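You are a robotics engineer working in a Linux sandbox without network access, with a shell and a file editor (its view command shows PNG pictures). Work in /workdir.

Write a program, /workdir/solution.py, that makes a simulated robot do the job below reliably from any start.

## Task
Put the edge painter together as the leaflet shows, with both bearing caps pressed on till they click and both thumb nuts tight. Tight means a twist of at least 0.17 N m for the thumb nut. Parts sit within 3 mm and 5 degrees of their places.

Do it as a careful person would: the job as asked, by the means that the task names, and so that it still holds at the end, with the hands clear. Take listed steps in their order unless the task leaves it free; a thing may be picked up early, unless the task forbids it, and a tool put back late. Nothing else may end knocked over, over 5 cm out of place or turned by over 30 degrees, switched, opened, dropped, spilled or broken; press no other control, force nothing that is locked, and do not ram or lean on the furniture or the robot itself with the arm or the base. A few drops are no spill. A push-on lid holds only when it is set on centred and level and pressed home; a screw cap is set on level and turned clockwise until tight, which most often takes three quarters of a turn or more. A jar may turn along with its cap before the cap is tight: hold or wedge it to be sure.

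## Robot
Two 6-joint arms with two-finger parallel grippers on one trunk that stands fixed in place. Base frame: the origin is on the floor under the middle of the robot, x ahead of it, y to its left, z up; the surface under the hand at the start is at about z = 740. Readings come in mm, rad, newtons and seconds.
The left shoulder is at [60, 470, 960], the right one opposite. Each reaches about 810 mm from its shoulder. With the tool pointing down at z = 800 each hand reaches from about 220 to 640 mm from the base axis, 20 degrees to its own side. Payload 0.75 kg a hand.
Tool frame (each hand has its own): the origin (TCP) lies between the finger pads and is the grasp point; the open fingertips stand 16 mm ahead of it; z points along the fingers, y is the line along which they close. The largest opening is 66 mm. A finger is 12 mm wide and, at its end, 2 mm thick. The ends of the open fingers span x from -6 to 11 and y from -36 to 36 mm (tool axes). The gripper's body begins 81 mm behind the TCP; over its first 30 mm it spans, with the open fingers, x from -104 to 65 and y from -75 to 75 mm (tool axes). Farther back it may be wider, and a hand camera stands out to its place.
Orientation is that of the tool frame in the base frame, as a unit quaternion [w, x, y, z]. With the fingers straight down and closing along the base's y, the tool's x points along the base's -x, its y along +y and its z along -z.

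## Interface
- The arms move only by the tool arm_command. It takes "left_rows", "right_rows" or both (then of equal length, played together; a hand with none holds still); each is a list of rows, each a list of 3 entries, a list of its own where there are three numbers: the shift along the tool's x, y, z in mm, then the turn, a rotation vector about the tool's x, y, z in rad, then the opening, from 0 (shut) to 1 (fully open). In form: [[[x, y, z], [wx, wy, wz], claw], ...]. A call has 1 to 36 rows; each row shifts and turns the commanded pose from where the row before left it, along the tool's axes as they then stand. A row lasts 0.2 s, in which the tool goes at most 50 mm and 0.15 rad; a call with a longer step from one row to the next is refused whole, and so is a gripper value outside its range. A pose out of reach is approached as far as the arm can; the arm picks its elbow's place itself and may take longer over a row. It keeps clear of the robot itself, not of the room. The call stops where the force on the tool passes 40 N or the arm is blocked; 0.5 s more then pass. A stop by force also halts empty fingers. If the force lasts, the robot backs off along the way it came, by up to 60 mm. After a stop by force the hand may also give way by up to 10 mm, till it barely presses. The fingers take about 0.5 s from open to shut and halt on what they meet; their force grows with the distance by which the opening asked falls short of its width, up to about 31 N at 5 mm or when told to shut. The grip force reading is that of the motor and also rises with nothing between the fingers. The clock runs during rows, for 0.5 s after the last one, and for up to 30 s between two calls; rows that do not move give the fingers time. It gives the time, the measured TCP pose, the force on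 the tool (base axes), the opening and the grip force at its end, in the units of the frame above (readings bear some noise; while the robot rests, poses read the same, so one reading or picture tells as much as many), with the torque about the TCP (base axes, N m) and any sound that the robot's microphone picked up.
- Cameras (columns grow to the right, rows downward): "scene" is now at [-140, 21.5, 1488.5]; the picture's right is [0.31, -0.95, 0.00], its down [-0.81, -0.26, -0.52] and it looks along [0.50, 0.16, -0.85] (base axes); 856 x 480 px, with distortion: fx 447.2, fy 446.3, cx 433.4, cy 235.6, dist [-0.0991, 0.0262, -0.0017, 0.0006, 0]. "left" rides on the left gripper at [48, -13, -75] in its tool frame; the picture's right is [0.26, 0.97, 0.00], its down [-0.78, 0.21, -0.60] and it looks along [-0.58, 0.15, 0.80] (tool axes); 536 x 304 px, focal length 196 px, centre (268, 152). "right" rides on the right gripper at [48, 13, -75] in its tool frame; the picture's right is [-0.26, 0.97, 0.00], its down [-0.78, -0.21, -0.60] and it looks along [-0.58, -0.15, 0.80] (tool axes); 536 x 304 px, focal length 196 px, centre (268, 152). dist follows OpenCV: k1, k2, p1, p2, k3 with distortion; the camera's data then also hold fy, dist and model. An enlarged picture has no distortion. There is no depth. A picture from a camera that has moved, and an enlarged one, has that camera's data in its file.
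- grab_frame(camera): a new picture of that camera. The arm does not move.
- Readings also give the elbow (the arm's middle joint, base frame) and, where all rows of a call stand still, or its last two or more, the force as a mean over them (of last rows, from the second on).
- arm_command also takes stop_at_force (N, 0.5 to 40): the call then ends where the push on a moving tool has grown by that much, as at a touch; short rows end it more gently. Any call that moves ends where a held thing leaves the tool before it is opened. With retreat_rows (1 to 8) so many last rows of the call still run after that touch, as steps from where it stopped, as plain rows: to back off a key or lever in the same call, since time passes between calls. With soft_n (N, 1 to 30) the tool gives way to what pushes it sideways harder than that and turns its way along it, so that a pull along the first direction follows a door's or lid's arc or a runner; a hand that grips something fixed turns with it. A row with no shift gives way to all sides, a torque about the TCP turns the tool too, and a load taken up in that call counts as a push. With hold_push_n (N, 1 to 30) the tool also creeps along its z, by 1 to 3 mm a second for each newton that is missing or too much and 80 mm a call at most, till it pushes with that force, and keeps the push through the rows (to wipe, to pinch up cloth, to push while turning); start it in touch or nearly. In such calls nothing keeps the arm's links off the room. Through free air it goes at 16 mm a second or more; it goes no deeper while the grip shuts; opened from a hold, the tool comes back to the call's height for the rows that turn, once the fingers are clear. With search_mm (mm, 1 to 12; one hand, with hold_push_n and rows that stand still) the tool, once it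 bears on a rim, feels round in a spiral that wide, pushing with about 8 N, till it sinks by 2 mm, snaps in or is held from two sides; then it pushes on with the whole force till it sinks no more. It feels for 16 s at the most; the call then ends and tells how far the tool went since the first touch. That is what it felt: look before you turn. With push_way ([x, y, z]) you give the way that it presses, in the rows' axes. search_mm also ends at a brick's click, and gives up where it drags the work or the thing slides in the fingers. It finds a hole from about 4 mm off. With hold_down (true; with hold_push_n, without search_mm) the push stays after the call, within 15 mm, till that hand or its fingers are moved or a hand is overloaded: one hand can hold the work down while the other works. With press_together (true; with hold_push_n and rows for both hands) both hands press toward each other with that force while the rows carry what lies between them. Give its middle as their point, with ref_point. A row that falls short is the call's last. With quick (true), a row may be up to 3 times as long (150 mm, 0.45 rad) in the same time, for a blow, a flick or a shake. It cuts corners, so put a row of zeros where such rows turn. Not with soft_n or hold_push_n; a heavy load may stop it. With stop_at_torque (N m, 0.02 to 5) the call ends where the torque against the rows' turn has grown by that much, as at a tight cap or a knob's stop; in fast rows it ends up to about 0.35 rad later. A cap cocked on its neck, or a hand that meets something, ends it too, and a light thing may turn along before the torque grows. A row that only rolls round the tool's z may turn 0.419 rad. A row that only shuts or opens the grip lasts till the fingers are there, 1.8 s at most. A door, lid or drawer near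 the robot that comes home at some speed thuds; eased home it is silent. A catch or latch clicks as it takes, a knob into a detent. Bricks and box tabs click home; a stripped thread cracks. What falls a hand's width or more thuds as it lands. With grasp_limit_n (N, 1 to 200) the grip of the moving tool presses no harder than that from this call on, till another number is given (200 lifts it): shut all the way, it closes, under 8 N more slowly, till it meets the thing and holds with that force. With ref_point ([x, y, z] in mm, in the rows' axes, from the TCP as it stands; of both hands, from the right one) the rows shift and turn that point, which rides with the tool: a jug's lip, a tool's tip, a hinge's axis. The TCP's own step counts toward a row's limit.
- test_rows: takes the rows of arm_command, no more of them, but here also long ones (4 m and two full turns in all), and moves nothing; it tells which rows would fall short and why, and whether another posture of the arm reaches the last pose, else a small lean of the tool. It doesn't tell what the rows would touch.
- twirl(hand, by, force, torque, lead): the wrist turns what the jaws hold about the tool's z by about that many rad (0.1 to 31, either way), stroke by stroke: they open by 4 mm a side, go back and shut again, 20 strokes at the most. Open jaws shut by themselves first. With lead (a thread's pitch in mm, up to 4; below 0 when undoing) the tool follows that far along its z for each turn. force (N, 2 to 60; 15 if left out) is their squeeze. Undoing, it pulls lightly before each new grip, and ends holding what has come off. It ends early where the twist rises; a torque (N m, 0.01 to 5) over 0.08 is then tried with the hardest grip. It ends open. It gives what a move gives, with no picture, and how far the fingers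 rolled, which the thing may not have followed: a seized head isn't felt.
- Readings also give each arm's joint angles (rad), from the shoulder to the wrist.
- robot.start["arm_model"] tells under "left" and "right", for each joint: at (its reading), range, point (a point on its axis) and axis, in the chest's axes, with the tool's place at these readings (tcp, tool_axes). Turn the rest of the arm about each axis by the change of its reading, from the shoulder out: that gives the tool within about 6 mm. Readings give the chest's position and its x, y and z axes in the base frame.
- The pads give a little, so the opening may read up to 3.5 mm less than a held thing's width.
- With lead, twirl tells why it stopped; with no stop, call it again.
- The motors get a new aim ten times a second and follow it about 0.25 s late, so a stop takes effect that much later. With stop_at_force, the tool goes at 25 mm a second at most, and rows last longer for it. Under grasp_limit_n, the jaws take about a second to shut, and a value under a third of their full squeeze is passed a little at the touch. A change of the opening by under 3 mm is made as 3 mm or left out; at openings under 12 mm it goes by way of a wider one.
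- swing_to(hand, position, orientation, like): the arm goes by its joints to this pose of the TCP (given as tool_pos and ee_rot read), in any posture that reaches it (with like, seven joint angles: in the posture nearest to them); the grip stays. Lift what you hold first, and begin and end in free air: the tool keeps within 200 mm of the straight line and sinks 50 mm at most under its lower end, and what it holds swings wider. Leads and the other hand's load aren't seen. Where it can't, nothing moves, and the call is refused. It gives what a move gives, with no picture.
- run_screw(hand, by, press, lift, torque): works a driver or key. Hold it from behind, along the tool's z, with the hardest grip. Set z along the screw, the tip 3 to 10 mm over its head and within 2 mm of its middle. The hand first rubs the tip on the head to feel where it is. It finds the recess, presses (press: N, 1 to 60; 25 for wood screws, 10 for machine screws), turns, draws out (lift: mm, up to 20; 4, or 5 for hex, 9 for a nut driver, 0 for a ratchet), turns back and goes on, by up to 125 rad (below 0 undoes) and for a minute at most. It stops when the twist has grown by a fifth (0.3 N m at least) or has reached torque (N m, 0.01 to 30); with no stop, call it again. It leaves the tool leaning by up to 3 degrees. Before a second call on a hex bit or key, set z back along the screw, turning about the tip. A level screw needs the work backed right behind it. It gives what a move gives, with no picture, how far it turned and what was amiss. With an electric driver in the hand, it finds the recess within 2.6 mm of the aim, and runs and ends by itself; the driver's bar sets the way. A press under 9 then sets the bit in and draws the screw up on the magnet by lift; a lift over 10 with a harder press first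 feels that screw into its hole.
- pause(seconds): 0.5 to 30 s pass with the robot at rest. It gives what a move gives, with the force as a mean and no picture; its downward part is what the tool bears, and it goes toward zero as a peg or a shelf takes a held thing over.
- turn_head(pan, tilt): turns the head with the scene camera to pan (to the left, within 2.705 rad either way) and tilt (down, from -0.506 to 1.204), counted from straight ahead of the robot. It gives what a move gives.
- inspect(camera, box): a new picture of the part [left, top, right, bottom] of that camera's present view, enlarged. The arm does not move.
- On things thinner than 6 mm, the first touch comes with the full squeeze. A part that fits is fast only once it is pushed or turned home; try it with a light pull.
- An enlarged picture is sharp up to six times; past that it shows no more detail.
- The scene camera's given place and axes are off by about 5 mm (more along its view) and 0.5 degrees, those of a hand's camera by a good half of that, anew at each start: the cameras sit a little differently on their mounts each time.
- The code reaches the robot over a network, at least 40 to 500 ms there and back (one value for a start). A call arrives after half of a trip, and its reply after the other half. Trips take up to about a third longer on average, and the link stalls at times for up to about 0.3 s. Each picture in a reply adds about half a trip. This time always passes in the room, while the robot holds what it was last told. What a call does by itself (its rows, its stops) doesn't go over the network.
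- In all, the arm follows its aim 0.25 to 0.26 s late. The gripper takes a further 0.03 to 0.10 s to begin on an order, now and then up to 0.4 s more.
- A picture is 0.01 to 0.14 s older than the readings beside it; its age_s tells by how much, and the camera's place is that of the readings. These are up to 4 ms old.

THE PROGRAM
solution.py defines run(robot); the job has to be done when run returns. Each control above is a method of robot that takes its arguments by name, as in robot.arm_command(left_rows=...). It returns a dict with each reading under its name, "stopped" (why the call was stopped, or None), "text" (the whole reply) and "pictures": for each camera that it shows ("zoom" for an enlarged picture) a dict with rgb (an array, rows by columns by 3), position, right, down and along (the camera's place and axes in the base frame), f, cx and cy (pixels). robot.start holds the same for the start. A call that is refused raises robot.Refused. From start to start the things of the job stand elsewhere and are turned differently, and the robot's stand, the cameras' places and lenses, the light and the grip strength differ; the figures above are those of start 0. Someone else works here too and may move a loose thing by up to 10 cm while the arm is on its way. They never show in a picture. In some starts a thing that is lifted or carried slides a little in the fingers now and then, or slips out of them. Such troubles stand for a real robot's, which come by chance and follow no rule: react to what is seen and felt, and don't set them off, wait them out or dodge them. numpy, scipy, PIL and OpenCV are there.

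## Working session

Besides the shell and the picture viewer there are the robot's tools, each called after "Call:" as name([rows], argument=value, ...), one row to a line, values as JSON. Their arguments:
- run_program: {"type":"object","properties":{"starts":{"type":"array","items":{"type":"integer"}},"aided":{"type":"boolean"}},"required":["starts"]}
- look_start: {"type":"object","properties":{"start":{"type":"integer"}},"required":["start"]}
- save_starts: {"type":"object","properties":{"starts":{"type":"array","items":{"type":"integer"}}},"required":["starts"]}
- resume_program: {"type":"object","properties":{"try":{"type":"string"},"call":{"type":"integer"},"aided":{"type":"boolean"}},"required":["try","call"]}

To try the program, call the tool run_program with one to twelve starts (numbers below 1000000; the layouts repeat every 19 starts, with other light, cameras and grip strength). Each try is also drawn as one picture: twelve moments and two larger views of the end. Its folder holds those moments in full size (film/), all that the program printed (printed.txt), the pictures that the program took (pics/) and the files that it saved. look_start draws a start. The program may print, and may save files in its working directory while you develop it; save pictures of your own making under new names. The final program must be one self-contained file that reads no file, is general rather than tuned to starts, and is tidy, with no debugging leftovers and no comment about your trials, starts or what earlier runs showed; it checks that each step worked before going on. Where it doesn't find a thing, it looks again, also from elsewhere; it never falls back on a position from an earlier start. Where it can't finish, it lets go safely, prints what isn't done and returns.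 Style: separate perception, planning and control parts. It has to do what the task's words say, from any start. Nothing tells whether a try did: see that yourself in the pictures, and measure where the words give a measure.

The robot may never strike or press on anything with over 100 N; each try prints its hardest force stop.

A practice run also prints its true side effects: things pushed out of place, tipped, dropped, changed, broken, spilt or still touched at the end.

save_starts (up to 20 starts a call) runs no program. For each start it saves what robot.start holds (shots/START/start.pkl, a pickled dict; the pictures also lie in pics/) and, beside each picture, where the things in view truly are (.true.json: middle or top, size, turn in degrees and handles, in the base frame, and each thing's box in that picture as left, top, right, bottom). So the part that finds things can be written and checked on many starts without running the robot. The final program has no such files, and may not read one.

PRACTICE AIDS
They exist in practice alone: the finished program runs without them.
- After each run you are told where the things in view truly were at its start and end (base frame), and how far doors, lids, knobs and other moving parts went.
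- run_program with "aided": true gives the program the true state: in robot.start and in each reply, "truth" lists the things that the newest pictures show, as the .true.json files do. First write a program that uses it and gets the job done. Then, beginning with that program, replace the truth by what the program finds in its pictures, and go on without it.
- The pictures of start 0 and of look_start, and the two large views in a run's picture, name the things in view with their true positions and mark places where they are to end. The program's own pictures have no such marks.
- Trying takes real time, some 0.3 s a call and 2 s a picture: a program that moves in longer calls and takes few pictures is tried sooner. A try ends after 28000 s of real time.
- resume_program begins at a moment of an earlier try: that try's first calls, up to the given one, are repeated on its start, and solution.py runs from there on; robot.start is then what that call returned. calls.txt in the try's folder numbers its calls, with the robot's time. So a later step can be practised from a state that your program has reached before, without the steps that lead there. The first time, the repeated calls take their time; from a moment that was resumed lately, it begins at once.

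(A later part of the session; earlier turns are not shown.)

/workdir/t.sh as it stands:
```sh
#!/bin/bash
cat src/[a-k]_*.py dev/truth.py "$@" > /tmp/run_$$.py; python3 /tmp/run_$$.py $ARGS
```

```bash
cd /workdir && cat src/h_sight.py src/j_plan.py
```

```text
def zoom_box(picture, points, most):
    """A box of the picture's own proportions round points that are given in the camera's axes."""
    pixels = picture.project(points).clip(0, picture.size)
    low, high = pixels.min(0), pixels.max(0)
    size = picture.size * np.clip(((high - low) / picture.size).max(), 1 / most, 0.6)
    corner = ((low + high - size) / 2).clip(0, picture.size - size)
    return [int(v) for v in (*corner, *(corner + size))]


class Sight:
    """Takes pictures and keeps the world up to date. Each look through a hand's camera also corrects that arm's calibration."""
    FOUND, GOOD, SURE = 0.45, 0.6, 0.64

    def __init__(self, robot, world):
        self.robot, self.world = robot, world
        self.scene_camera = None
        self.pictures, self.camera, self.bodies = None, None, None

    def _whole(self, camera):
        return Picture(self.robot.grab_frame(camera=camera)["pictures"][camera])

    def _enlarged(self, camera, whole, points):
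        zoom = Picture(self.robot.inspect(camera=camera, box=zoom_box(whole, points, 4))["pictures"]["zoom"])
        zoom.drift = inv(whole.camera) @ zoom.camera
        return zoom

    def _find_mat(self, whole, plate):
        """Finds the mat, and with it the scene camera's true pose."""
        camera = Body(None, whole.camera, spread((5, 5, 7), 0.5, whole.camera))
        loose = spread((12, 12, 0.1), (0.05, 0.05, 1.5))
        outline = Body(MAT_OUTLINE, find_mat(whole), loose)
        fit([whole], camera, [outline, plate], (4.0, 2.5, 1.5))
        zoom = self._enlarged("scene", whole, apply(inv(camera.pose) @ outline.pose, corners((-200, -370, 0), (200, 330, 30))))
        mat = Body(MAT, outline.pose, loose)
        fit([whole, zoom], camera, [mat, plate], (3.0, 1.8, 1.1))
        note("mat", mat.pose[:2, 3], mat.support)
        if mat.support < self.FOUND:
            raise Trouble("the mat is not to be seen")
        self.world.mat, self.scene_camera = mat.pose, camera.pose
        return zoom

    def survey(self):
        """Looks over the workplace with the scene camera: checks the things that are known, and seeks the lost ones."""
        world, whole, plate = self.world, self._whole("scene"), Body(PLATE, np.eye(4), shown=False)
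        if world.mat is None:
            zoom = self._find_mat(whole, plate)
        else:
            zoom = self._enlarged("scene", whole, apply(inv(self.scene_camera) @ world.mat, corners((-200, -370, 0), (200, 330, 30))))
        standing = world.standing()
        camera = Body(None, self.scene_camera, spread(1, 0.1))
        bodies = [Body(shape, thing.pose, thing.covariance + spread((1, 1, 0), (0, 0, 1))) for thing, shape in standing]
        fit([zoom], camera, [Body(MAT, world.mat), plate] + bodies, (3.0, 1.8, 1.1))
        for (thing, _), body in zip(standing, bodies):
            if body.count >= 25 and body.support < 0.5:
                note("survey misses", thing.kind.name, body.support, body.count)
                thing.pose = None
        self._seek(zoom, Body(None, camera.pose), [plate], True)

    def _seek(self, picture, camera, hiders, wary):
        """Seeks the lost things in a picture; if wary, not where a closer look has found nothing."""
        world = self.world
        lost = world.lost()
        if not lost:
            return
        finder = Finder(picture, camera, world.mat, hiders + [Body(shape, thing.pose) for thing, shape in world.standing()])
        for thing in lost:
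            kind = thing.kind
            if thing is world.frame:
                kind = Kind(kind.name, world.assembly(), kind.colour, kind.rests, twins=kind.twins[:1 + (world.wiper.seat is None)])
            if thing is world.cradle and world.roller in lost:
                place = finder.take(FULL_CRADLE)
                if place is not None:
                    thing.put(place, 2, 3)
                    world.roller.put(place @ IN_CRADLE, 2, 3)
            if thing.pose is None:
                place = finder.take(kind, thing.empty_places if wary else ())
                if place is not None:
                    thing.put(place, 2, 4)
            if thing.pose is not None:
                thing.examined = kind is not CAP and thing.pose[2, 2] > 0.9
            note("found", kind.name, thing.pose is not None and thing.pose[:3, 3], thing.pose is not None and thing.pose[2, :3])

    def seek_nearby(self):
        """Seeks the lost things in the last look."""
        for picture in self.pictures[::-1]:
            self._seek(picture, Body(self.camera.shape, self.camera.pose), [], False)

    def _shoot(self, arm, focus):
        """A whole picture and an enlarged one of the focus, points in the tool's axes."""
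        whole = self._whole(arm.hand)
        arm.note_camera(whole.camera)
        return [whole, self._enlarged(arm.hand, whole, apply(inv(arm.mount), focus))]

    def find_mount(self, arm):
        """Refines the camera's place on the hand from the edges of the fingers."""
        pictures = self._shoot(arm, corners((-5, -arm.gap / 2 - 6, -5), (12, arm.gap / 2 + 6, 20)))
        camera, fingers = Body(None, arm.mount, arm.mount_covariance), Body(Shape(1.5), np.eye(4))
        fingers.shape.samples = Gripper.shape(arm.gap).samples
        wide_fit(pictures, camera, [fingers], camera, 1000)
        note("mount", arm.hand, fingers.support, offset(camera.pose, arm.given_mount))
        if fingers.support > self.FOUND:
            arm.mount, arm.mount_covariance = camera.pose, camera.covariance

    @staticmethod
    def _hand(arm, loaded):
        hand = Shape(1).join(Gripper.shape(arm.gap), inv(arm.mount), False)
        return hand.join(arm.load.kind.shape, inv(arm.mount) @ arm.hold, False) if loaded else hand

    def look(self, arm, focus):
        """Looks at the focus, points in the room, and tells each standing thing whether it was seen."""
        pictures = self._shoot(arm, apply(inv(arm.tool()), focus))
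        standing, hand = self.world.standing(), self._hand(arm, arm.load is not None)
        for doubt in (0, 1, 4):
            arm.calibration.doubt(doubt)
            camera = Body(hand, *arm.calibration.camera(arm.q, arm.mount))
            bodies = [Body(MAT, self.world.mat)] + [Body(shape, thing.pose, thing.covariance) for thing, shape in standing]
            if doubt or np.trace(camera.covariance[:3, :3]) > 3.0 ** 2:
                wide_fit(pictures, camera, bodies, camera)
            else:
                fit(pictures[:1], camera, bodies, (4.0, 2.5, 1.6))
                fit(pictures, camera, bodies, (3.0, 1.8, 1.1))
            quality = max(camera.support, bodies[0].support * (bodies[0].count > 120))
            if quality > self.GOOD:
                break
        self.pictures, self.camera, self.bodies = pictures, camera, {thing: body for (thing, _), body in zip(standing, bodies[1:])}
        if quality < self.FOUND or camera.count < 60:
            raise Trouble("the %s camera's view makes no sense" % arm.hand)
        arm.calibration.learn(arm.q, arm.mount, camera)
        for thing, body in self.bodies.items():
            self._adopt(thing, body)

    def _adopt(self, thing, body):
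        thing.seen = body.count >= 20 and body.support > self.FOUND
        if thing.seen:
            thing.pose, thing.covariance = body.pose, body.covariance + spread((0.2, 0.2, 0.03), (0.03, 0.03, 0.15))

    def _others(self, thing):
        return [Body(body.shape, body.pose, shown=False) for other, body in self.bodies.items() if other is not thing]

    def _measure(self, thing, body, camera, wider, widest):
        """Fits a body to the last look, first finely and then with wider spreads. A wider fit has to be clearly better."""
        pictures, others = self.pictures[::-1], self._others(thing)
        near, far = Body(body.shape, body.pose, wider), Body(body.shape, body.pose, widest)
        fit(pictures, camera, [body] + others, (1.5, 1.1))
        fit(pictures, camera, [near] + others, (3.0, 1.8, 1.1))
        best = near if near.support > body.support + 0.05 else body
        if best.support < self.SURE:
            wide_fit(pictures, camera, [far] + others, far, 4000)
        note("   measured", body.support, near.support, far.support)
        return far if far.support > max(best.support + 0.08, self.SURE) else best

    def look_at(self, arm, thing):
        """Looks at a standing thing, also if it has shifted a little. If it is not there, it is lost."""
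        self.look(arm, thing.kind.box(thing.pose, 8))
        self.confirm(thing)

    def confirm(self, thing):
        """Makes sure that the last look showed a standing thing."""
        body = self.bodies[thing]
        if body.support < self.GOOD:
            body = Body(body.shape, body.prior, np.linalg.inv(body.information))
            body = self._measure(thing, body, Body(self.camera.shape, self.camera.pose),
                                 spread((2, 2, 0.1), (0.1, 0.1, 4)), spread((7, 7, 0.1), (0.1, 0.1, 10)))
            self.bodies[thing] = body
            self._adopt(thing, body)
            note("sought", thing.kind.name, offset(body.pose, body.prior), body.support, body.count)
        if body.support < 0.5 or not thing.seen:
            thing.empty_places.append(thing.pose[:3, 3])
            thing.pose = None
            raise Trouble("the %s is not where it was" % thing.kind.name)

    def watch_load(self, arm, lifted=True):
        """Looks at the thing in the hand and at what is round it, and measures how it is held."""
        thing = arm.load
        self.look(arm, thing.kind.box(arm.tool() @ arm.hold, 12))
        tool = self.camera.pose @ inv(arm.mount)
        spreads = ([spread(0.15, 0.4), spread((1.0, 0.4, 1.0), (1.0, 2.0, 1.0), tool), spread((4, 1, 4), (3, 8, 3), tool)] if lifted else
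                   [spread((1, 1, 0.12), 0.7), spread((1.5, 1.5, 0.2), 1.0), spread((3, 3, 1.5), 2.5)])
        body = Body(thing.kind.shape, tool @ arm.hold, spreads[0])
        body = self._measure(thing, body, Body(self._hand(arm, False), self.camera.pose), *spreads[1:])
        note("hold", thing.kind.name, offset(inv(tool) @ body.pose, arm.hold), body.support, body.count)
        if body.support < self.FOUND:
            raise Trouble("it is not to be seen how the %s is held" % thing.kind.name)
        arm.hold = inv(tool) @ body.pose

    def seat_error(self, arm, thing):
        """Looks at a thing that should be on its seat. Gives its measured pose on the frame, or None if it isn't seen."""
        frame = self.world.frame
        self.look(arm, thing.kind.box(frame.pose @ thing.seat, 10))
        self.confirm(frame)
        self.bodies[frame].shape = self.world.assembly(thing)
        body = Body(thing.kind.shape, frame.pose @ thing.seat, spread(0.8, 1.5))
        body = self._measure(thing, body, Body(self.camera.shape, self.camera.pose), spread(1.5, 2.5), spread(5, 10))
        note("seated", thing.kind.name, offset(inv(frame.pose) @ body.pose, thing.seat), body.support, body.count)
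        return inv(frame.pose) @ body.pose if body.support > 0.55 and body.count >= 20 else None

    def rest_of(self, arm, thing):
        """Looks closely at a thing to tell on which side it lies."""
        self.look(arm, thing.kind.box(thing.pose, 14))
        finder = Finder(self.pictures[1], Body(self.camera.shape, self.camera.pose), self.world.mat, self._others(thing))
        body, score = max(finder.fits(thing.kind, np.r_[thing.pose[:2, 3], World.TABLE]), key=lambda pair: pair[1], default=(None, 0))
        note("rest", thing.kind.name, score, body and body.pose[2, :3])
        if score > 0.55:
            self._adopt(thing, body)
            self.bodies[thing] = body
        self.confirm(thing)

    def hole_shade(self, place):
        """How bright the holes of a cap at this pose are against their face in the last look; None if that is not in view."""
        zoom = self.pictures[1]
        view = inv(self.camera.pose @ zoom.drift) @ place
        if -unit(inv(view)[:3, 3])[2] < 0.35:
            return None
        patch = grid((-1.2, -1.2), (1.2, 1.2), 0.4).reshape(-1, 3)
        light = [zoom.sample(zoom.rgb, zoom.project(apply(view, patch + (x, 0, -6)))[None]).mean() + 3 for x in (-9, 9, -3, 3)]
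        note("holes", np.array(light), -unit(inv(view)[:3, 3])[2], max(light[:2]) / min(light[2:]))
        return max(light[:2]) / min(light[2:])


# ======================================================================== planning

class Move:
    """One transfer of a thing: which arm takes it with which of its grips, and its goal, a pose on the table or a seat.

    A thing that is hard to reach is taken askew, so that the closing fingers turn it a little on the table.
    """

    def __init__(self, thing, arm, grip, goal, seat=None, skew=0.0):
        self.thing, self.arm, self.goal, self.seat, self.skew = thing, arm, goal, seat, skew
        self.grip, self.width = thing.kind.grips[grip], thing.kind.widths[grip]
        self.wide = min(self.width + 12 + 25 * abs(skew), Gripper.WIDEST)
        self.parting = min(self.width + 5, Gripper.WIDEST)

    def taking(self, place):
        """The pose of the tool that takes the thing from a place."""
        return skewed(place, self.skew) @ self.grip


def skewed(place, angle):
    return nudged(place, np.r_[np.zeros(5), angle])


def strain(q):
    """How badly postures suit fine work: a stretched elbow, a straight wrist, joints near their ends."""
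    return (((1.2 - q[..., 2]) / 0.3).clip(0) ** 2 + ((0.7 - q[..., 4]) / 0.3).clip(0) ** 2 + ((q[..., 4] - 1.9) / 0.2).clip(0) ** 2
            + ((np.abs(q[..., 3]) - 0.7) / 0.5).clip(0) ** 2 + ((np.abs(q[..., 5]) - 2.5) / 0.4).clip(0) ** 2)


def frame_gap(places, points):
    """How far the nearest of the points keeps from the frame's foot at each of its poses."""
    local = apply(np.linalg.inv(places), points)[..., :2]
    return np.linalg.norm((np.abs(local) - FRAME.shape.skin.max(0)[:2]).clip(0), axis=-1).min(-1)


def upright(arm, point, roll):
    """The pose of the tool at a point, pointing straight down, in which its last joint reads roll."""
    tool = pose(point, OVERTURNED[:3, :3])
    return tool @ turn(EZ, arm.linkage.side * (np.nan_to_num(arm.calibration.joints(tool)[5]) - roll))


class Planner:
    """Chooses arms, grips, resting places and views."""
    TRANSFER, STEEPEST, SKEWS = 6.0, 53 * DEG, np.array([-16, -8, 8, 16, 0]) * DEG
    PROBES = np.vstack([corners((-104, -75, -120), (65, 75, -81)), corners((-24, -50, -53), (25, 50, -37))])

    def __init__(self, world, arms):
        self.world, self.arms = world, arms
        self.random = np.random.default_rng(0)

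    def _costs(self, kind, places):
        """The cost of holding a thing at each place with each arm and grip; infinite where that can't be."""
        tools = np.asarray(places)[:, None] @ kind.grips
        lean = np.arccos((-tools[..., 2, 2]).clip(-1, 1))
        possible = (lean < self.STEEPEST) & (np.abs(tools[..., 2, 1]) < 0.2)
        possible[possible] = self.world.room(apply(tools[possible], self.PROBES)).min(1) > 4
        costs = np.full((len(places), len(self.arms), len(kind.grips)), np.inf)
        for k, arm in enumerate(self.arms):
            q = arm.calibration.rough_joints(tools[possible])
            raised = arm.calibration.rough_joints(shift(z=50) @ tools[possible])
            good = arm.linkage.allows(q, 0.025) & arm.linkage.allows(raised)
            costs[:, k][possible] = np.where(good, strain(q) + (lean[possible] / (22 * DEG)) ** 2, np.inf)
        return costs + kind.dislikes

    def _has_room(self, move, place, taking, standing):
        """Whether the open hand can come to the thing at a place to take it, or else leave it there."""
        hand = Gripper.shape(move.wide if taking else move.parting)
        least = 2.0 if move.seat is None else 2.5 if move.thing.kind is DECK else 0.5
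        for back in (0, 20, 45):
            tool = (move.taking(place) if taking else place @ move.grip) @ shift(z=-back)
            if (self.world.room(apply(tool, hand.skin)).min() < 0.8 or self.world.clearance(hand, tool, standing) < least
                    or hand.clearance(move.thing.kind.shape, inv(tool) @ place) < 0.5 + abs(move.skew) * 3):
                return False
        return True

    def _widened(self, move, standing):
        """The move, with fingers that part as far at its goal as there is room for."""
        for extra in (14, 11, 8, 5):
            move.parting = min(move.width + extra, Gripper.WIDEST)
            if self._has_room(move, move.goal, False, standing):
                break
        return move

    def _stages(self, thing, path):
        """Poses on the own mat in which the thing may be put down, off the path that the frame is to take."""
        spots = apply(self.world.mat, grid((-175, -210), (125, 210), 20).reshape(-1, 3))
        spots = spots[spots[:, 0] > 240 + thing.kind.radius / 2]
        outlines = np.vstack([apply(other.pose, shape.skin[::3])[:, :2] for other, shape in self.world.standing(thing)])
        gaps = np.linalg.norm(spots[:, None, :2] - outlines, axis=2).min(1)
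        gaps = np.minimum(gaps, [frame_gap(path, spot[None]).min() - 10 for spot in spots]) - thing.kind.radius
        spots = spots[gaps > np.clip(np.sort(gaps)[-25], 8, 35)]
        return [pose(spot, rot(EZ * yaw)) @ rest for spot in self.random.permutation(spots)[:40] for rest in thing.kind.stages
                for yaw in np.arange(8) * np.pi / 4]

    def _cheapest_chain(self, costs, goals, direct):
        """The holds, each (place, arm, grip), that lead from one of the last places, by way of the middle ones, to one of
        the first few, the goals. Unless direct, only the way to the best of the middle ones."""
        first = len(costs) - len(self.SKEWS)
        worth = np.r_[np.zeros(goals), np.full(len(costs) - goals, np.inf)]
        for _ in range(3):
            worth[goals:first] = (costs[goals:first] + (costs + worth[:, None, None]).min(0)).min((1, 2)) + self.TRANSFER
        if not direct:
            worth[:goals], worth[goals:first] = np.inf, np.minimum(worth[goals:first], 100)
        onward, places, chain = costs + worth[:, None, None], np.arange(first, len(costs)), []
        while places[0] >= goals and len(chain) < (8 if direct else 2):
            total = costs[places] + onward.min(0)
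            if np.isinf(total.min()):
                return None
            k, arm, grip = np.unravel_index(total.argmin(), total.shape)
            chain += [(places[k], arm, grip), (onward[:, arm, grip].argmin(), arm, grip)]
            places = [chain[-1][0]]
        return chain

    def next_move(self, thing, direct=True, path=None):
        """The first transfer of the cheapest chain that brings a thing to its seat. Unless direct, it ends on the table."""
        kind, standing = thing.kind, self.world.standing(thing)
        path = self.world.frame.pose[None] if path is None else path
        seats = self.world.open_seats(kind)
        places = [*(path[-1] @ seats), *self._stages(thing, path)]
        first, checked = len(places), set()
        skews = np.r_[np.zeros(first), self.SKEWS]
        costs = self._costs(kind, places + [skewed(thing.pose, skew) for skew in self.SKEWS])
        places += [thing.pose] * len(self.SKEWS)
        costs[:len(seats)] = 3 * costs[:len(seats)] + kind.misfits
        costs[len(seats):first] += 10 * (kind is ROLLER)
        costs[first:-1] += np.inf if kind.axle is not None else 5 + 20 * np.abs(skews[first:-1, None, None])
        costs[first:] += self.random.uniform(0, 2 * thing.failures + 1e-3, costs[first:].shape)
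        for k, arm in enumerate(self.arms):
            if arm.load is thing:
                misses = np.abs(arm.hold @ kind.grips - np.eye(4))[:, :3] @ (30, 30, 30, 1)
                grip = (misses.sum(1) + np.abs(kind.widths - arm.load_width)).argmin()
                costs[first:] = np.inf
                costs[-1, k, grip] = 0
                checked.add((len(places) - 1, grip, True))
        for _ in range(600):
            chain = self._cheapest_chain(costs, len(seats), direct)
            if chain is None:
                break
            moves = [Move(thing, self.arms[arm], grip, places[at], seats[at] if at < len(seats) else None, skews[at]) for at, arm, grip in chain]
            for (at, _, grip), move, taking in zip(chain, moves, itertools.cycle((True, False))):
                if (at, grip, taking) not in checked and not self._has_room(move, move.goal, taking, standing):
                    costs[at, :, grip] = np.inf
                    break
                checked.add((at, grip, taking))
            else:
                moves[0].goal, moves[0].seat = moves[1].goal, moves[1].seat
                return self._widened(moves[0], standing)
        raise Trouble("there is no way to move the " + kind.name)

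    def _building_prices(self, sites):
        """How hard it is to put the remaining parts on the frame at each site."""
        prices = np.zeros(len(sites))
        for thing in self.world.things:
            if thing.kind in SEATS and not thing.done:
                seats, options = apply(sites, np.array(SEATS[thing.kind])[:, :3, 3]), []
                for arm in self.arms:
                    q = arm.calibration.rough_joints(poses(seats + 10 * EZ, np.broadcast_to(OVERTURNED[:3, :3], seats.shape + (3,))))
                    stretch = ((np.linalg.norm((seats - arm.linkage.shoulder)[..., :2], axis=-1) - 535) / 25).clip(0) ** 2
                    if thing.kind is NUT:
                        stretch = np.where(q[..., 2] > 0.7, 2 * stretch, np.inf)
                    far = thing.loose and norm((thing.pose[:3, 3] - arm.linkage.shoulder)[:2]) > 620
                    options.append(stretch + far * (25 if thing.kind is ROLLER else self.TRANSFER / 2))
                prices += np.min(options, 0).mean(1)
        return prices

    def drag(self):
        """The move that drags the frame to the best site to build on, its path, and the things that must first be taken
        out of its way. There is no move if it may stay."""
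        world, frame = self.world, self.world.frame
        steps = np.array(list(itertools.product(range(-195, 196, 15), range(-195, 196, 15), range(-60, 61, 12))))
        parts = steps[:, None] * np.linspace(0, 1, 13)[:, None]
        turns = Rotation.from_rotvec(parts.reshape(-1, 3)[:, 2:] * DEG * EZ).as_matrix().reshape(parts.shape + (3,))
        paths, moving = poses(frame.pose[:3, 3] + parts * (1, 1, 0), turns @ frame.pose[:3, :3]), steps.any(1)
        feet = apply(paths[:, -1], corners((-80, -42, 0), (80, 42, 0)))
        inside = (np.abs(apply(inv(world.mat), feet)[..., :2] - (-17, 0)) < (168, 255)).all((1, 2)) & (feet[..., 0].min(1) > 230)
        prices = self._building_prices(paths[:, -1]) + moving * (8 + np.hypot(steps[:, 0], steps[:, 1]) / 30 + np.abs(steps[:, 2]) / 15)
        kept = np.isfinite(prices) & (inside | ~moving)
        paths, prices, moving, blocks = paths[kept], prices[kept], moving[kept], {}
        for thing, shape in world.standing(frame):
            outline = apply(thing.pose, shape.skin)
            outline = outline[ConvexHull(outline[:, :2]).vertices]
            gaps = frame_gap(paths, np.linspace(outline, np.roll(outline, 1, 0), 3).reshape(-1, 3))
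            blocks[thing] = moving & (gaps.min(1) < np.minimum(14, gaps[:, 0] - 0.5))
            removal = np.inf if thing.kind in (CRADLE, ROLLER) else self.TRANSFER + 2 * thing.failures
            prices += np.where(blocks[thing], removal, np.minimum(((35 - gaps[:, -1]) / 12).clip(0) ** 2, 5))
        for site in np.argsort(prices)[:300]:
            if np.isinf(prices[site]):
                break
            if not moving[site]:
                return None, None, []
            in_way = [thing for thing, blocked in blocks.items() if blocked[site]]
            standing = [pair for pair in world.standing(frame) if pair[0] not in in_way]
            costs = self._costs(FRAME, paths[site, ::6]).max(0)
            for arm, grip in zip(*np.unravel_index(np.argsort(costs, None)[:min(np.isfinite(costs).sum(), 4)], costs.shape)):
                move = Move(frame, self.arms[arm], grip, paths[site, -1])
                if all(self._has_room(move, place, True, standing) for place in paths[site, ::6]):
                    return self._widened(move, standing), paths[site], in_way
        raise Trouble("the frame can't be brought within reach")

    def turner(self, point):
        """The arm that can best turn a nut at this point."""
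        strains = [strain(arm.calibration.joints(upright(arm, point, 0.0))) for arm in self.arms]
        return self.arms[np.nan_to_num(strains, nan=np.inf).argmin()]

    def _views(self, arm, targets, distance, lean):
        """Poses above all things in which the arm's camera looks at the targets from this far, and their strains."""
        count = len(targets)
        axes = (Rotation.from_rotvec(self.random.normal(0, lean * DEG, (count, 3)) * (1, 1, 0))
                * Rotation.from_rotvec(self.random.uniform(-np.pi, np.pi, (count, 1)) * EZ)).as_matrix() @ OVERTURNED[:3, :3]
        tools = poses(targets - (axes @ apply(arm.mount, np.reshape(distance, (-1, 1)) * EZ)[..., None])[..., 0], axes)
        q, skin = arm.calibration.rough_joints(tools), apply(tools, Gripper.shape(Gripper.WIDEST).skin[::3])
        good = arm.linkage.allows(q, 0.15) & (skin[..., 2].min(1) > World.ABOVE_ALL - 8) & (self.world.room(skin).min(1) > 30)
        return tools[good], strain(q[good])

    def calibration_view(self, arm, first):
        """A good view of the mat in which the arm's calibration is least sure of itself. The first is high and upright."""
        targets = apply(self.world.mat, self.random.uniform((-110, -180, 0), (50, 180, 0), (1500, 3)))
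        tools, strains = self._views(arm, targets, *((355, 4) if first else (255, 18)))
        steep = (tools @ arm.mount)[:, 2, 2] < -0.7
        tools = tools[np.argsort(np.maximum(strains, 1) + 9 * ~steep, kind="stable")[:25]]
        return max(tools, key=lambda tool: np.trace(arm.calibration.camera(arm.calibration.rough_joints(tool), arm.mount)[1][:3, :3]))

    def view(self, thing, point, distance, facing=EZ):
        """The arm and pose for a clear look at a point of a thing from about the side to which it is facing, and its cost."""
        options = []
        for arm in (arm for arm in self.arms if arm.load is None):
            tools, strains = self._views(arm, np.tile(point, (600, 1)), distance * self.random.uniform(1, 1.2, (600, 1)), 16)
            eyes = (tools @ arm.mount)[:, :3, 3]
            costs = strains + 20 * (0.75 - unit(eyes - point) @ facing).clip(0) + 3 * (eyes[:, 2] - point[2] < 0.6 * distance) + 0.5 * arm.parked
            for other, shape in self.world.standing(thing):
                costs += 6 * shape.hides(apply(inv(other.pose), eyes), apply(inv(other.pose), point))
            options += [(arm, tool, cost) for tool, cost in zip(tools, costs)]
        return min(options, key=lambda option: option[2], default=(None, None, np.inf))
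```

```bash
cd /workdir && grep -E "at nut|stroke|firmed|TROUBLE" runs/027_start7/notes.txt | cut -c1-200 | tail -30; echo; grep -E "at nut|stroke|firmed|TROUBLE" runs/027_start4/notes.txt | cut -c1-200; cat dev/harness.py; cat rs.sh mk.sh nf.sh; ls runs/027_start7/state*
```

```text
148 TROUBLE the trough does not go into its place
523 at nut [0.1 1.5 1.5 | 0.3 -0.1 0.3] 6.25
525 stroke False 2.64 -0.00 20.30
543 at nut [-0.2 -0.8 -1.5 | -0.1 0.2 -0.4] 6.17
545 stroke False 2.65 0.04 20.30
555 at nut [-0.1 0.3 0.4 | -0.1 0.3 -1.1] 5.33
556 TROUBLE the fingers missed the thumb nut on its stud
559 TROUBLE stopped in row 6 (right hand): the arm was blocked; the commanded pose is now the measured one
599 TROUBLE the frame is not where it was
648 TROUBLE the thumb nut does not sit in its place
702 TROUBLE there is no way to move the thumb nut
708 TROUBLE there is no way to move the thumb nut
710 TROUBLE there is no way to move the thumb nut
712 TROUBLE there is no way to move the thumb nut

420 at nut [0.1 -0.1 2.0 | 0.4 0.1 -0.3] 5.93
422 stroke False 2.64 0.01 20.30
433 at nut [1.8 0.8 2.0 | 0.5 0.0 0.0] 4.81
435 stroke False 2.63 0.01 20.30
445 at nut [-0.0 0.9 0.7 | 0.5 -0.2 -0.8] 3.76
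447 stroke False 2.65 0.04 20.30
453 at nut [1.0 0.9 1.1 | 0.1 -0.1 -0.8] 2.81
455 stroke False 2.65 0.04 20.30
461 at nut [1.1 1.8 2.0 | 0.2 0.3 -0.8] 1.84
463 stroke False 2.65 0.03 20.50
474 at nut [-0.4 0.5 -0.2 | 0.5 -0.2 -1.9] 0.92
476 stroke False 2.67 0.05 20.50
483 at nut [0.4 -0.3 0.6 | -0.0 0.0 -1.0] 0.02
485 stroke False 2.65 0.08 20.50
492 at nut [0.9 -0.1 2.1 | -0.5 0.5 -1.5] 0.00
495 stroke True -1.55 -0.08 20.30
508 at nut [0.1 0.6 -0.1 | 0.2 -0.2 0.9] 0.00
511 stroke True -2.56 -0.02 20.30
517 at nut [0.3 0.2 0.0 | -0.1 -0.5 0.1] 0.00
520 firmed True -2.47 -0.05 20.30
531 TROUBLE the thumb nut is not where it was
584 at nut [-0.2 0.5 -0.1 | 0.0 -0.1 0.1] 6.73
586 stroke False 2.64 0.04 20.60
592 at nut [-0.2 0.8 0.3 | 0.2 -0.3 0.1] 6.11
594 stroke False 2.64 0.02 20.30
602 at nut [-0.4 -0.5 -1.8 | -0.0 -0.1 -0.0] 5.55
604 stroke False 2.65 0.05 20.30
614 at nut [1.0 1.4 -0.4 | 0.5 -0.4 -0.8] 4.94
616 stroke False 2.65 0.01 20.30
623 at nut [0.3 0.7 -1.5 | 0.0 0.2 -0.5] 4.18
625 stroke False 2.66 0.05 20.30
631 at nut [1.0 0.4 -2.2 | -0.1 0.2 -1.1] 3.66
633 stroke False 2.66 0.02 20.30
640 at nut [0.3 0.6 -1.9 | -0.5 0.7 -1.3] 2.88
642 stroke False 2.66 0.03 20.30
650 at nut [0.1 0.5 -1.8 | -0.6 1.1 -1.4] 2.04
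653 stroke True -1.18 -0.07 20.30
660 at nut [-0.1 0.4 -1.4 | -0.3 0.4 0.6] 1.80
663 stroke True -2.62 -0.00 20.30
668 at nut [-0.1 1.2 -1.3 | -0.5 0.4 0.2] 1.92
671 firmed True -2.59 -0.02 20.50
class Log:
    def __init__(s,robot): s.r=robot; s.log=[]; s.start=robot.start; s.n=0; s.Refused=robot.Refused; s.clock=0; s.truth=robot.start.get('truth')
    def __getattr__(s,n):
        def f(**k):
            try: r=getattr(s.r,n)(**k)
            except s.Refused as e: s.n+=1;note('REFUSED',n,e);raise
            s.n+=1; s.clock=r.get('clock',s.clock)
            if r.get('truth'): s.truth=r['truth']
            extra={a:b for a,b in r.items() if a not in s.start and not a.endswith('mean force') and a not in ('stopped','text','pictures','taken','stops so far') and 'allow a turn' not in a and 'times;' not in a and not a.startswith('stopped in')}
            if extra or r.get('stopped'): note('EXTRA',n,r.get('stopped'),extra)
            s.log.append((s.n,n,k,{a:(b if a!='pictures' else {c:{x:y for x,y in p.items() if x!='rgb'} for c,p in b.items()}) for a,b in r.items()}))
            return r
        return f
LOG=None;LOOKS=[];NOTES=[]
def fmt(a):
    if isinstance(a,np.ndarray) and a.shape==(6,): return '[%s | %s]'%(' '.join('%.1f'%x for x in a[:3]),' '.join('%.1f'%x for x in a[3:]/DEG))
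    if isinstance(a,(float,np.floating)): return '%.2f'%a
    return str(a).replace('\n',' ; ')
def note(*a): NOTES.append('%d %s'%(LOG.n,' '.join(fmt(x) for x in a)))
def draw(pic,cam,bodies):
    im=np.ascontiguousarray(np.clip(255*(pic.rgb[...,::-1].clip(0)/255)**0.7,0,255).astype('u1'))
    t=Traces(pic,cam,bodies,4)
    if len(t.body):
        gap,tr=t.match(np.zeros(len(t.body)),0.9)
        for p,w in zip(t.pixels,tr):
            cv2.circle(im,tuple(int(v) for v in np.round(p*16)),12,(0,255,0) if w>0.4 else (0,0,255),-1,cv2.LINE_AA,4)
    return im
def hook():
    look,measure,transfer,drag=Sight.look,Sight._measure,Skills.transfer,Skills.drag
    def look2(s,arm,*a,**k):
        before=arm.calibration.state.copy();t0=time.time()
        rec=dict(hand=arm.hand,mount=arm.mount,gap=arm.gap,hold=arm.hold if arm.load else None,held=s.world.things.index(arm.load) if arm.load else None,things=[(t.kind.name,t.pose,t.covariance,t.seat,t.held) for t in s.world.things],mat=s.world.mat)
        try: look(s,arm,*a,**k)
        finally:
            cam=s.camera;bodies=[Body(MAT,s.world.mat)]+list(s.bodies.values())
            note('look',arm.hand,offset(arm.tool(),arm.calibration.tool(arm.q,before)),'sup %.2f n %d'%(cam.support,cam.count),' '.join('%s%d'%(t.kind.name.split()[-1][:2],100*b.support) for t,b in s.bodies.items() if b.count>=20),'%.1fs'%(time.time()-t0))
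            cv2.imwrite('L%03d.jpg'%LOG.n,np.hstack([draw(p,cam,bodies) for p in s.pictures]))
            LOOKS.append(dict(rec,n=LOG.n,q=arm.q.copy(),cam=cam.pose,cov=cam.covariance))
    def measure2(s,thing,body,camera,*wide):
        b=measure(s,thing,body,camera,*wide)
        rest=[Body(x.shape,x.pose) for t,x in s.bodies.items() if t is not thing]
        cv2.imwrite('L%03d.jpg'%LOG.n,np.hstack([draw(p,camera,[Body(MAT,s.world.mat),b]+rest) for p in s.pictures]))
        return b
    def describe(m):
        th=m.thing;t=m.taking(th.pose);g=m.goal@m.grip
        note('MOVE',th.kind.name,m.arm.hand,'w%d lean %d>%d skew %d'%(m.width,np.degrees(np.arccos(min(1,-t[2,2]))),np.degrees(np.arccos(min(1,-g[2,2]))),m.skew/DEG),th.pose[:2,3].round(),'->',m.goal[:2,3].round(),'seat' if m.seat is not None else '')
    def transfer2(s,m): describe(m);transfer(s,m)
    def drag2(s,m): describe(m);drag(s,m)
    Sight.look,Sight._measure,Skills.transfer,Skills.drag=look2,measure2,transfer2,drag2
main=run
def run(robot):
    global LOG
    LOG=Log(robot);hook();t0=time.time()
    try: main(LOG)
    except Exception:
        import traceback;note(traceback.format_exc());print(traceback.format_exc()[-700:])
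    finally:
        print('calls',LOG.n,'clock %.0f real %.0f'%(LOG.clock,time.time()-t0))
        open('notes.txt','w').write('\n'.join(NOTES)+'\n')
        pickle.dump(LOG.log,open('log.pkl','wb'));pickle.dump(LOOKS,open('looks.pkl','wb'))
import io,base64
def _kinds(): return {k:v for k,v in globals().items() if isinstance(v,Kind)}
class _P(pickle.Pickler):
    def persistent_id(s,o):
        if isinstance(o,Log): return 'robot'
        if isinstance(o,(Picture,itertools.cycle)): return 'none'
        if isinstance(o,Kind): return next((k for k,v in _kinds().items() if v is o),None)
        if isinstance(o,type) and o.__name__ in globals() and globals()[o.__name__] is o: return o.__name__
class _U(pickle.Unpickler):
    def persistent_load(s,i): return LOG if i=='robot' else None if i=='none' else globals()[i]
def save_state(job):
    sight=job.sight;keep=sight.pictures,sight.camera,sight.bodies;sight.pictures=sight.camera=sight.bodies=None
    try:
        with open('state_%d.pkl'%LOG.n,'wb') as f: _P(f).dump(job)
    except Exception as e: note('no state',e)
    sight.pictures,sight.camera,sight.bodies=keep
STATE=None;JOB=None
def hook_job():
    install,init,screw,insert=Job._install,Job.__init__,Skills.screw,Skills._insert
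    def install2(s,thing):
        if thing.done: return
        save_state(s);note('STATE',thing.kind.name);install(s,thing)
    def init2(s,robot):
        global JOB
        JOB=s
        if STATE is None: return init(s,robot)
        s.__dict__.update(_U(io.BytesIO(base64.b64decode(STATE[1]))).load().__dict__);s.head_poses=itertools.cycle(s.HEAD_POSES);LOG.n=STATE[0]
    def screw2(s,nut): save_state(JOB);note('STATE screw');r=screw(s,nut);LOG.grab_frame(camera=[a for a in s.arms if not a.parked][0].hand);note('  final yaw',nut_yaws());return r
    def insert2(s,m): save_state(JOB);note('STATE insert');insert(s,m)
    Job._install,Job.__init__,Skills.screw,Skills._insert=install2,init2,screw2,insert2
    prepare=Job._prepare
    Job._prepare=lambda s,f: None if STATE else prepare(s,f)
hook_job()
def nut_yaws():
    t=LOG.truth or []
    f=[x for x in t if 'painter frame' in x['name']]
    return f and (f[0]['centre'][:2],f[0]['yaw'],[(n['yaw']-f[0]['yaw'])%360 for n in t if 'thumb' in n['name'] and n['centre'][2]>760])
def hook_nut():
    grip,shut=Skills._grip_nut,Arm.shut_on
    def grip2(s,*a):
        h=grip(s,*a);note('  yaw',nut_yaws());return h
    def shut2(s,w):
        r=shut(s,w);note('  shut',s.gap,LOG.log[-1][3].get(s.hand+'_finger_force'));return r
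    Skills._grip_nut,Arm.shut_on=grip2,shut2
hook_nut()
#!/bin/bash
# rs.sh RUN CALL [extra files]: build a solution that resumes from a saved state
d=$(ls -d runs/$1* | tail -1); n=$2; shift; shift
echo "STATE=($n,'$(base64 -w0 $d/state_$n.pkl)')" > /tmp/state.py; ./mk.sh /tmp/state.py "$@"
#!/bin/bash
cat src/[a-z]_*.py dev/truth.py dev/harness.py "$@" > solution.py; python3 -m py_compile solution.py
#!/bin/bash
# nf.sh RUN: short notes
for d in runs/$1*; do echo "== $d"; grep -vE " look |guess|found|mount| hold |STATE|lined|at nut|  shut|  yaw|stroke False|seated thumb|settled|release|holes|measured|torque grew" $d/notes.txt; done
runs/027_start7/state_150.pkl
runs/027_start7/state_154.pkl
runs/027_start7/state_178.pkl
runs/027_start7/state_195.pkl
runs/027_start7/state_214.pkl
runs/027_start7/state_231.pkl
runs/027_start7/state_251.pkl
runs/027_start7/state_323.pkl
runs/027_start7/state_342.pkl
runs/027_start7/state_423.pkl
runs/027_start7/state_440.pkl
runs/027_start7/state_458.pkl
runs/027_start7/state_475.pkl
runs/027_start7/state_491.pkl
runs/027_start7/state_514.pkl
runs/027_start7/state_557.pkl
runs/027_start7/state_561.pkl
runs/027_start7/state_601.pkl
runs/027_start7/state_650.pkl
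runs/027_start7/state_704.pkl
runs/027_start7/state_708.pkl
runs/027_start7/state_710.pkl
runs/027_start7/state_76.pkl
runs/027_start7/state_93.pkl
```

```bash
cd /workdir && cat dev/lg.py dev/nut.py; ARGS="027_start7 505 548" ./t.sh dev/lg.py; ARGS="027_start7 505 548" ./t.sh dev/nut.py; grep -E "^(49[1-9]|5[0-4][0-9]) " runs/027_start7/notes.txt | cut -c1-170
```

```text
d=sorted(__import__('glob').glob('runs/'+sys.argv[1]+'*'))[-1];lo,hi=int(sys.argv[2]),int(sys.argv[3])
def q2R(q): return Rotation.from_quat([q[1],q[2],q[3],q[0]]).as_matrix()
cmd={};f=lambda v,s=1,p='%6.1f':''.join(p%x for x in np.asarray(v)*s)
for n,name,k,r in pickle.load(open(d+'/log.pkl','rb')):
    moved=[]
    if name=='swing_to': cmd[k['hand']]=pose(k['position'],q2R(k['orientation']));moved=[k['hand']]
    elif name=='arm_command':
        for h in ('left','right'):
            if h+'_rows' in k:
                for s,w,c in k[h+'_rows']: cmd[h]=cmd.get(h,np.eye(4))@pose(s,rot(w))
                moved.append(h)
    elif 'hand' in k: moved=[k['hand']]
    for h in moved:
        if lo<=n<=hi:
            L=Linkage(h);T=pose(r[h+'_tool_pos'],q2R(r[h+'_ee_rot']));q=L.joints(T);qc=L.joints(cmd[h])
            print(n,name[:5],'%5.1f'%r['clock'],f(T[:3,3]),'|e',f(T[:3,3]-cmd[h][:3,3],1,'%5.1f'),'|lag',f(q-qc,1000,'%4.0f'),'|F',f(r.get(h+'_mean force',r[h+'_contact_force']),1,'%5.1f'),'|T',f(r[h+'_wrist_torque'],1,'%6.2f'),'|g',r[h+'_finger_gap'],(r['stopped'] or '')[:60])
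d=sorted(__import__('glob').glob('runs/'+sys.argv[1]+'*'))[-1];lo,hi=int(sys.argv[2]),int(sys.argv[3]);last=None
for n,name,k,r in pickle.load(open(d+'/log.pkl','rb')):
    if lo<=n<=hi and name=='grab_frame' and r.get('truth'):
        s=str([(t['name'][:3],t['centre'],t['yaw'],t.get('tilt')) for t in r['truth'] if ('thumb' in t['name'] and t['centre'][2]>760) or 'painter frame' in t['name']])
        if s!=last: print(n,s)
        last=s
505 arm_c 669.0  333.9 -53.4 833.0 |e  -1.4 -7.7-17.5 |lag   -5  31   7  -1   7  -1 |F  -1.5 -1.8 -1.8 |T   0.07 -0.04  0.02 |g 20.6 
506 arm_c 669.9  334.0 -53.2 833.2 |e  -1.5 -3.0 -6.5 |lag   -0  10   6  -2   1  -1 |F   0.5 -0.8  0.0 |T  -0.08  0.00  0.02 |g 20.6 
507 arm_c 671.5  332.2 -55.1 819.5 |e  -0.8 -1.2 -2.8 |lag    1   3   4  -2  -2   1 |F  -0.1 -0.1  0.9 |T   0.04 -0.02  0.00 |g 20.6 
508 arm_c 672.3  332.3 -55.0 819.2 |e  -1.5 -3.2 -7.0 |lag   -0  11   6  -2  -0   1 |F  -1.0 -2.5 -0.4 |T   0.15 -0.04 -0.03 |g 20.6 
509 arm_c 673.6  332.3 -55.0 818.2 |e  -0.0 -1.0  1.5 |lag   -1  -6   5  -1   0  -0 |F  -2.5 -2.3  6.1 |T  -0.02 -0.09  0.05 |g 20.6 
510 arm_c 674.4  332.2 -55.0 818.2 |e  -2.9 -5.3-15.1 |lag   -0  26   8  -1  -1  -1 |F  -0.8 -0.8 -0.3 |T   0.00  0.03  0.00 |g 20.6 
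511 arm_c 676.0  331.8 -55.5 818.7 |e  -3.3 -5.8-14.6 |lag   -0  26   7  -1   6  -2 |F  -0.9 -1.6 -1.2 |T   0.02 -0.05  0.01 |g 35.7 
512 arm_c 677.7  332.9 -54.8 854.0 |e  -5.8 -6.5-27.6 |lag    3  48  13  -0   2  -1 |F  -0.6  0.6 -1.9 |T   0.07 -0.02 -0.05 |g 35.7 
515 arm_c 684.3  328.8 -59.5 840.2 |e  -0.9 -2.0 -3.2 |lag    0   3   7  -3  -3   5 |F  -1.3 -0.9  0.8 |T   0.06 -0.05 -0.01 |g 30.8 
518 arm_c 686.3  329.9 -56.9 819.5 |e   0.0 -0.8 -1.6 |lag    0   6  -5  -3   7   7 |F   0.9  1.4  2.2 |T  -0.06  0.01  0.01 |g 30.8 
519 arm_c 687.3  329.8 -57.1 819.1 |e  -0.1 -1.0 -2.0 |lag   -0   7  -5  -2   8   6 |F   0.3  0.6  1.3 |T  -0.08  0.02  0.03 |g 30.8 
520 arm_c 688.3  329.6 -57.2 818.9 |e  -0.3 -1.1 -2.2 |lag    0   6  -4  -2   7   4 |F   0.5  1.6  1.8 |T  -0.08  0.00  0.00 |g 30.8 
523 arm_c 689.9  329.6 -57.2 818.5 |e  -3.1 -4.6-14.6 |lag    1  27   5  -2   1  -1 |F  -0.7 -3.0 -1.2 |T   0.08 -0.03  0.00 |g 30.8 
524 arm_c 691.1  329.9 -57.1 818.7 |e  -2.8 -4.5-14.4 |lag    1  27   3  -2   2  -1 |F  -1.1 -1.2 -0.2 |T   0.01  0.00  0.00 |g 20.3 
525 arm_c 698.9  330.5 -56.5 819.7 |e  -3.8 -2.9-13.4 |lag    3  28  -1   1   6  -2 |F  -1.4  0.0  0.0 |T  -0.01 -0.02  0.00 |g 20.3 
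526 arm_c 700.0  330.7 -56.3 819.7 |e  -3.6 -2.7-13.4 |lag    3  27  -1   1   4   6 |F   0.4  0.7 -0.4 |T  -0.04  0.06 -0.02 |g 31.1 
527 arm_c 703.6  331.7 -56.6 820.0 |e  -2.6 -3.0-13.1 |lag    1  27  -0   0   3   2 |F  -0.2  0.0 -0.3 |T   0.00 -0.01  0.02 |g 31.1 
530 arm_c 705.2  330.6 -57.5 820.1 |e   0.1 -5.0-11.7 |lag   -5  21   5  -2  -2  -6 |F  -1.0 -2.0  0.1 |T   0.06 -0.06 -0.01 |g 31.1 
531 arm_c 706.5  330.4 -55.7 822.0 |e  -2.4 -4.6-22.6 |lag   -2  49  -7   3   7  -0 |F   2.2  3.8 -1.6 |T  -0.08  0.02  0.02 |g 31.1 
532 arm_c 707.3  331.5 -57.8 822.3 |e  -2.4 -3.4-11.7 |lag    1  21   5  -1  -1   3 |F  -0.7 -1.0 -0.8 |T   0.03 -0.02  0.03 |g 31.1 
533 arm_c 708.1  330.6 -57.4 822.5 |e  -1.0 -6.9-17.0 |lag   -6  32   4   1   4  -1 |F   0.3  0.0 -1.9 |T  -0.07 -0.01 -0.01 |g 31.1 
534 arm_c 709.0  330.8 -56.9 822.7 |e  -0.9 -2.8 -5.9 |lag   -1   9   5  -0  -0  -0 |F   0.2 -0.5  0.3 |T  -0.07  0.02 -0.01 |g 31.1 
535 arm_c 710.2  329.9 -57.4 818.9 |e  -0.6 -1.5 -1.8 |lag   -1   1   4   1  -0  -0 |F  -0.2 -0.3  1.3 |T  -0.06  0.06 -0.01 |g 31.1 
536 arm_c 711.1  328.1 -56.4 818.8 |e  -3.9 -4.9-21.4 |lag    2  43   0  -1   3   5 |F   1.1  2.3 -2.0 |T   0.04 -0.03  0.01 |g 31.1 
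537 arm_c 712.1  328.3 -56.4 822.1 |e  -3.9 -5.3-22.5 |lag    0  46  -2   2   7   7 |F   2.9  4.4 -0.6 |T  -0.02  0.04 -0.02 |g 31.1 
538 arm_c 712.9  329.0 -56.0 822.2 |e  -5.0 -3.1-11.7 |lag    6  20   7  -2   2   9 |F   0.1 -0.3  0.5 |T  -0.02  0.02 -0.03 |g 31.1 
539 arm_c 713.8  329.5 -56.3 822.0 |e  -5.4 -3.8-17.4 |lag    5  31   8   1  -2   5 |F   1.6  2.7 -0.6 |T  -0.09  0.05  0.04 |g 31.1 
540 arm_c 714.6  330.7 -57.5 822.3 |e  -3.3 -3.0-11.6 |lag    2  21   4  -0   1   3 |F  -0.4 -1.1  0.0 |T   0.06 -0.09  0.01 |g 31.1 
541 arm_c 715.4  331.0 -57.1 822.3 |e  -1.0 -2.8 -6.2 |lag   -1  10   5  -0  -0  -1 |F   0.1 -0.6  0.6 |T  -0.04 -0.04 -0.04 |g 31.1 
542 arm_c 716.7  329.2 -59.5 815.2 |e  -1.7 -3.4 -5.6 |lag   -0   7   7  -1   1   6 |F  -3.0 -4.5  0.4 |T   0.08 -0.05 -0.03 |g 31.1 
543 arm_c 717.5  329.2 -59.4 815.2 |e  -2.6 -5.2-14.4 |lag   -0  26   6  -2   1  -0 |F  -0.7 -1.0 -0.5 |T   0.02  0.03 -0.01 |g 31.1 
544 arm_c 718.7  328.7 -58.7 815.3 |e  -3.1 -4.5-14.3 |lag    1  26   5  -1   0  -2 |F  -0.8 -1.1 -0.2 |T   0.08 -0.02 -0.01 |g 20.3 
545 arm_c 726.7  334.4 -57.7 821.1 |e   1.0 -2.5 -8.6 |lag   -4  19  -2  -1  -1   1 |F   0.6  0.3  5.1 |T   0.05 -0.02  0.04 |g 20.3 
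546 arm_c 728.0  334.2 -57.9 820.9 |e   0.8 -2.7 -8.8 |lag   -5  19  -2   1   0   2 |F   1.2  1.4  0.7 |T  -0.04  0.00  0.02 |g 31.5 
547 arm_c 731.6  333.5 -58.3 819.9 |e   0.1 -3.1 -9.8 |lag   -3  21  -2  -0   1   7 |F   1.1  0.2 -0.4 |T   0.04 -0.09 -0.04 |g 31.5 
513 [('edg', [340.0, 14.0, 772.0], 55.0, 0), ('thu', [327.0, -53.0, 806.0], 141.0, 0)]
528 [('edg', [340.0, 14.0, 772.0], 55.0, 0), ('thu', [327.0, -53.0, 806.0], -164.0, 0)]
548 [('edg', [340.0, 13.0, 772.0], 55.0, 0)]
491 STATE insert
494 look right [0.5 -0.1 0.0 | -0.0 0.1 -0.0] sup 0.81 n 1687 fr78 1.3s
494    measured 0.82 0.82 0.00
494 hold thumb nut [0.0 0.1 0.0 | 0.1 -0.3 -0.0] 0.82 238
497 look right [-0.2 0.1 0.1 | -0.0 -0.0 0.0] sup 0.80 n 1720 fr77 1.2s
497    measured 0.81 0.81 0.00
497 hold thumb nut [0.1 -0.1 0.0 | -0.1 -0.0 -0.0] 0.81 238
505 lined up 8 0.91 9.42
507 lowered thumb nut [0.0 -0.5 -4.3 | -0.5 0.8 -0.1]
509 lowered thumb nut [0.2 -0.2 0.1 | -0.6 0.8 -0.1]
514 look right [0.1 0.1 0.6 | -0.1 0.1 -0.1] sup 0.77 n 2144 fr76 1.8s
514    measured 0.79 0.80 0.00
514 seated thumb nut [-0.6 0.1 1.5 | -0.3 -0.9 -0.4] 0.79 334
514 STATE screw
517 look right [-0.3 -0.2 -0.3 | -0.0 0.1 0.1] sup 0.81 n 2335 fr80 cr81 1.4s
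522 look right [-0.1 -0.0 0.0 | 0.0 -0.1 -0.0] sup 0.79 n 1427 fr77 cr86 1.5s
522    measured 0.77 0.77 0.00
522 seated thumb nut [0.0 0.1 -0.0 | 0.8 2.0 -0.0] 0.77 298
522 lined up 0 0.51 1.44
523 at nut [0.1 1.5 1.5 | 0.3 -0.1 0.3] 6.25
524   shut 20.30 33.10
524   yaw ([340.0, 14.0], 55.0, [86.0])
525 stroke False 2.64 -0.00 20.30
529 look right [-0.4 -0.3 0.1 | 0.0 -0.1 0.0] sup 0.79 n 1539 fr77 cr85 1.2s
529    measured 0.76 0.76 0.00
529 seated thumb nut [0.4 -0.1 0.8 | 0.7 1.8 0.4] 0.76 302
530 lined up 1 0.59 3.38
533 lined up 2 0.36 5.79
535 settled [0.4 1.0 2.2 | 0.3 0.3 -0.3]
540 lined up 3 0.53 5.64
542 settled [-0.3 -1.0 -1.6 | -0.1 0.2 -0.4]
543 at nut [-0.2 -0.8 -1.5 | -0.1 0.2 -0.4] 6.17
544   shut 20.30 32.70
544   yaw ([340.0, 13.0], 55.0, [142.0])
545 stroke False 2.65 0.04 20.30
549 look right [-0.4 0.1 0.2 | -0.0 -0.1 0.1] sup 0.65 n 1603 fr55 cr85 1.1s
549    measured 0.56 0.56 0.56
549 sought frame [0.0 -0.2 0.0 | 0.0 0.1 0.3] 0.56 1127
549    measured 0.20 0.22 0.44
549 seated thumb nut [-0.5 -0.2 0.6 | -1.5 0.3 0.2] 0.20 320
```

```bash
cd /workdir && cat sub.py && grep -h "seated thumb" runs/02[5-7]*/notes.txt | awk '{print $(NF-1)}' | sort -n | head -8 | tr '\n' ' '; echo; grep -E "TROUBLE" runs/0{19,2}*/notes.txt | grep -E "slipped|not where|turned in" | cut -c1-150
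```

```text
def sub(f,a,b):
    f='src/'+f if '/' not in f else f
    s=open(f).read(); assert s.count(a)==1,(f,a,s.count(a)); open(f,'w').write(s.replace(a,b))
def between(f,a,b,new):
    f='src/'+f if '/' not in f else f
    s=open(f).read(); assert s.count(a)==1,(f,a,s.count(a)); i=s.index(a); j=s.index(b,i+1) if b else len(s); open(f,'w').write(s[:i]+new+s[j:])
0.00 0.00 0.20 0.20 0.23 0.71 0.73 0.74 
runs/027_start0/notes.txt:99 TROUBLE the wiper is not where it was
runs/027_start4/notes.txt:531 TROUBLE the thumb nut is not where it was
runs/027_start5/notes.txt:314 TROUBLE the bearing cap slipped out of the fingers
runs/027_start7/notes.txt:599 TROUBLE the frame is not where it wasgrep: runs/019*/notes.txt: No such file or directory
```

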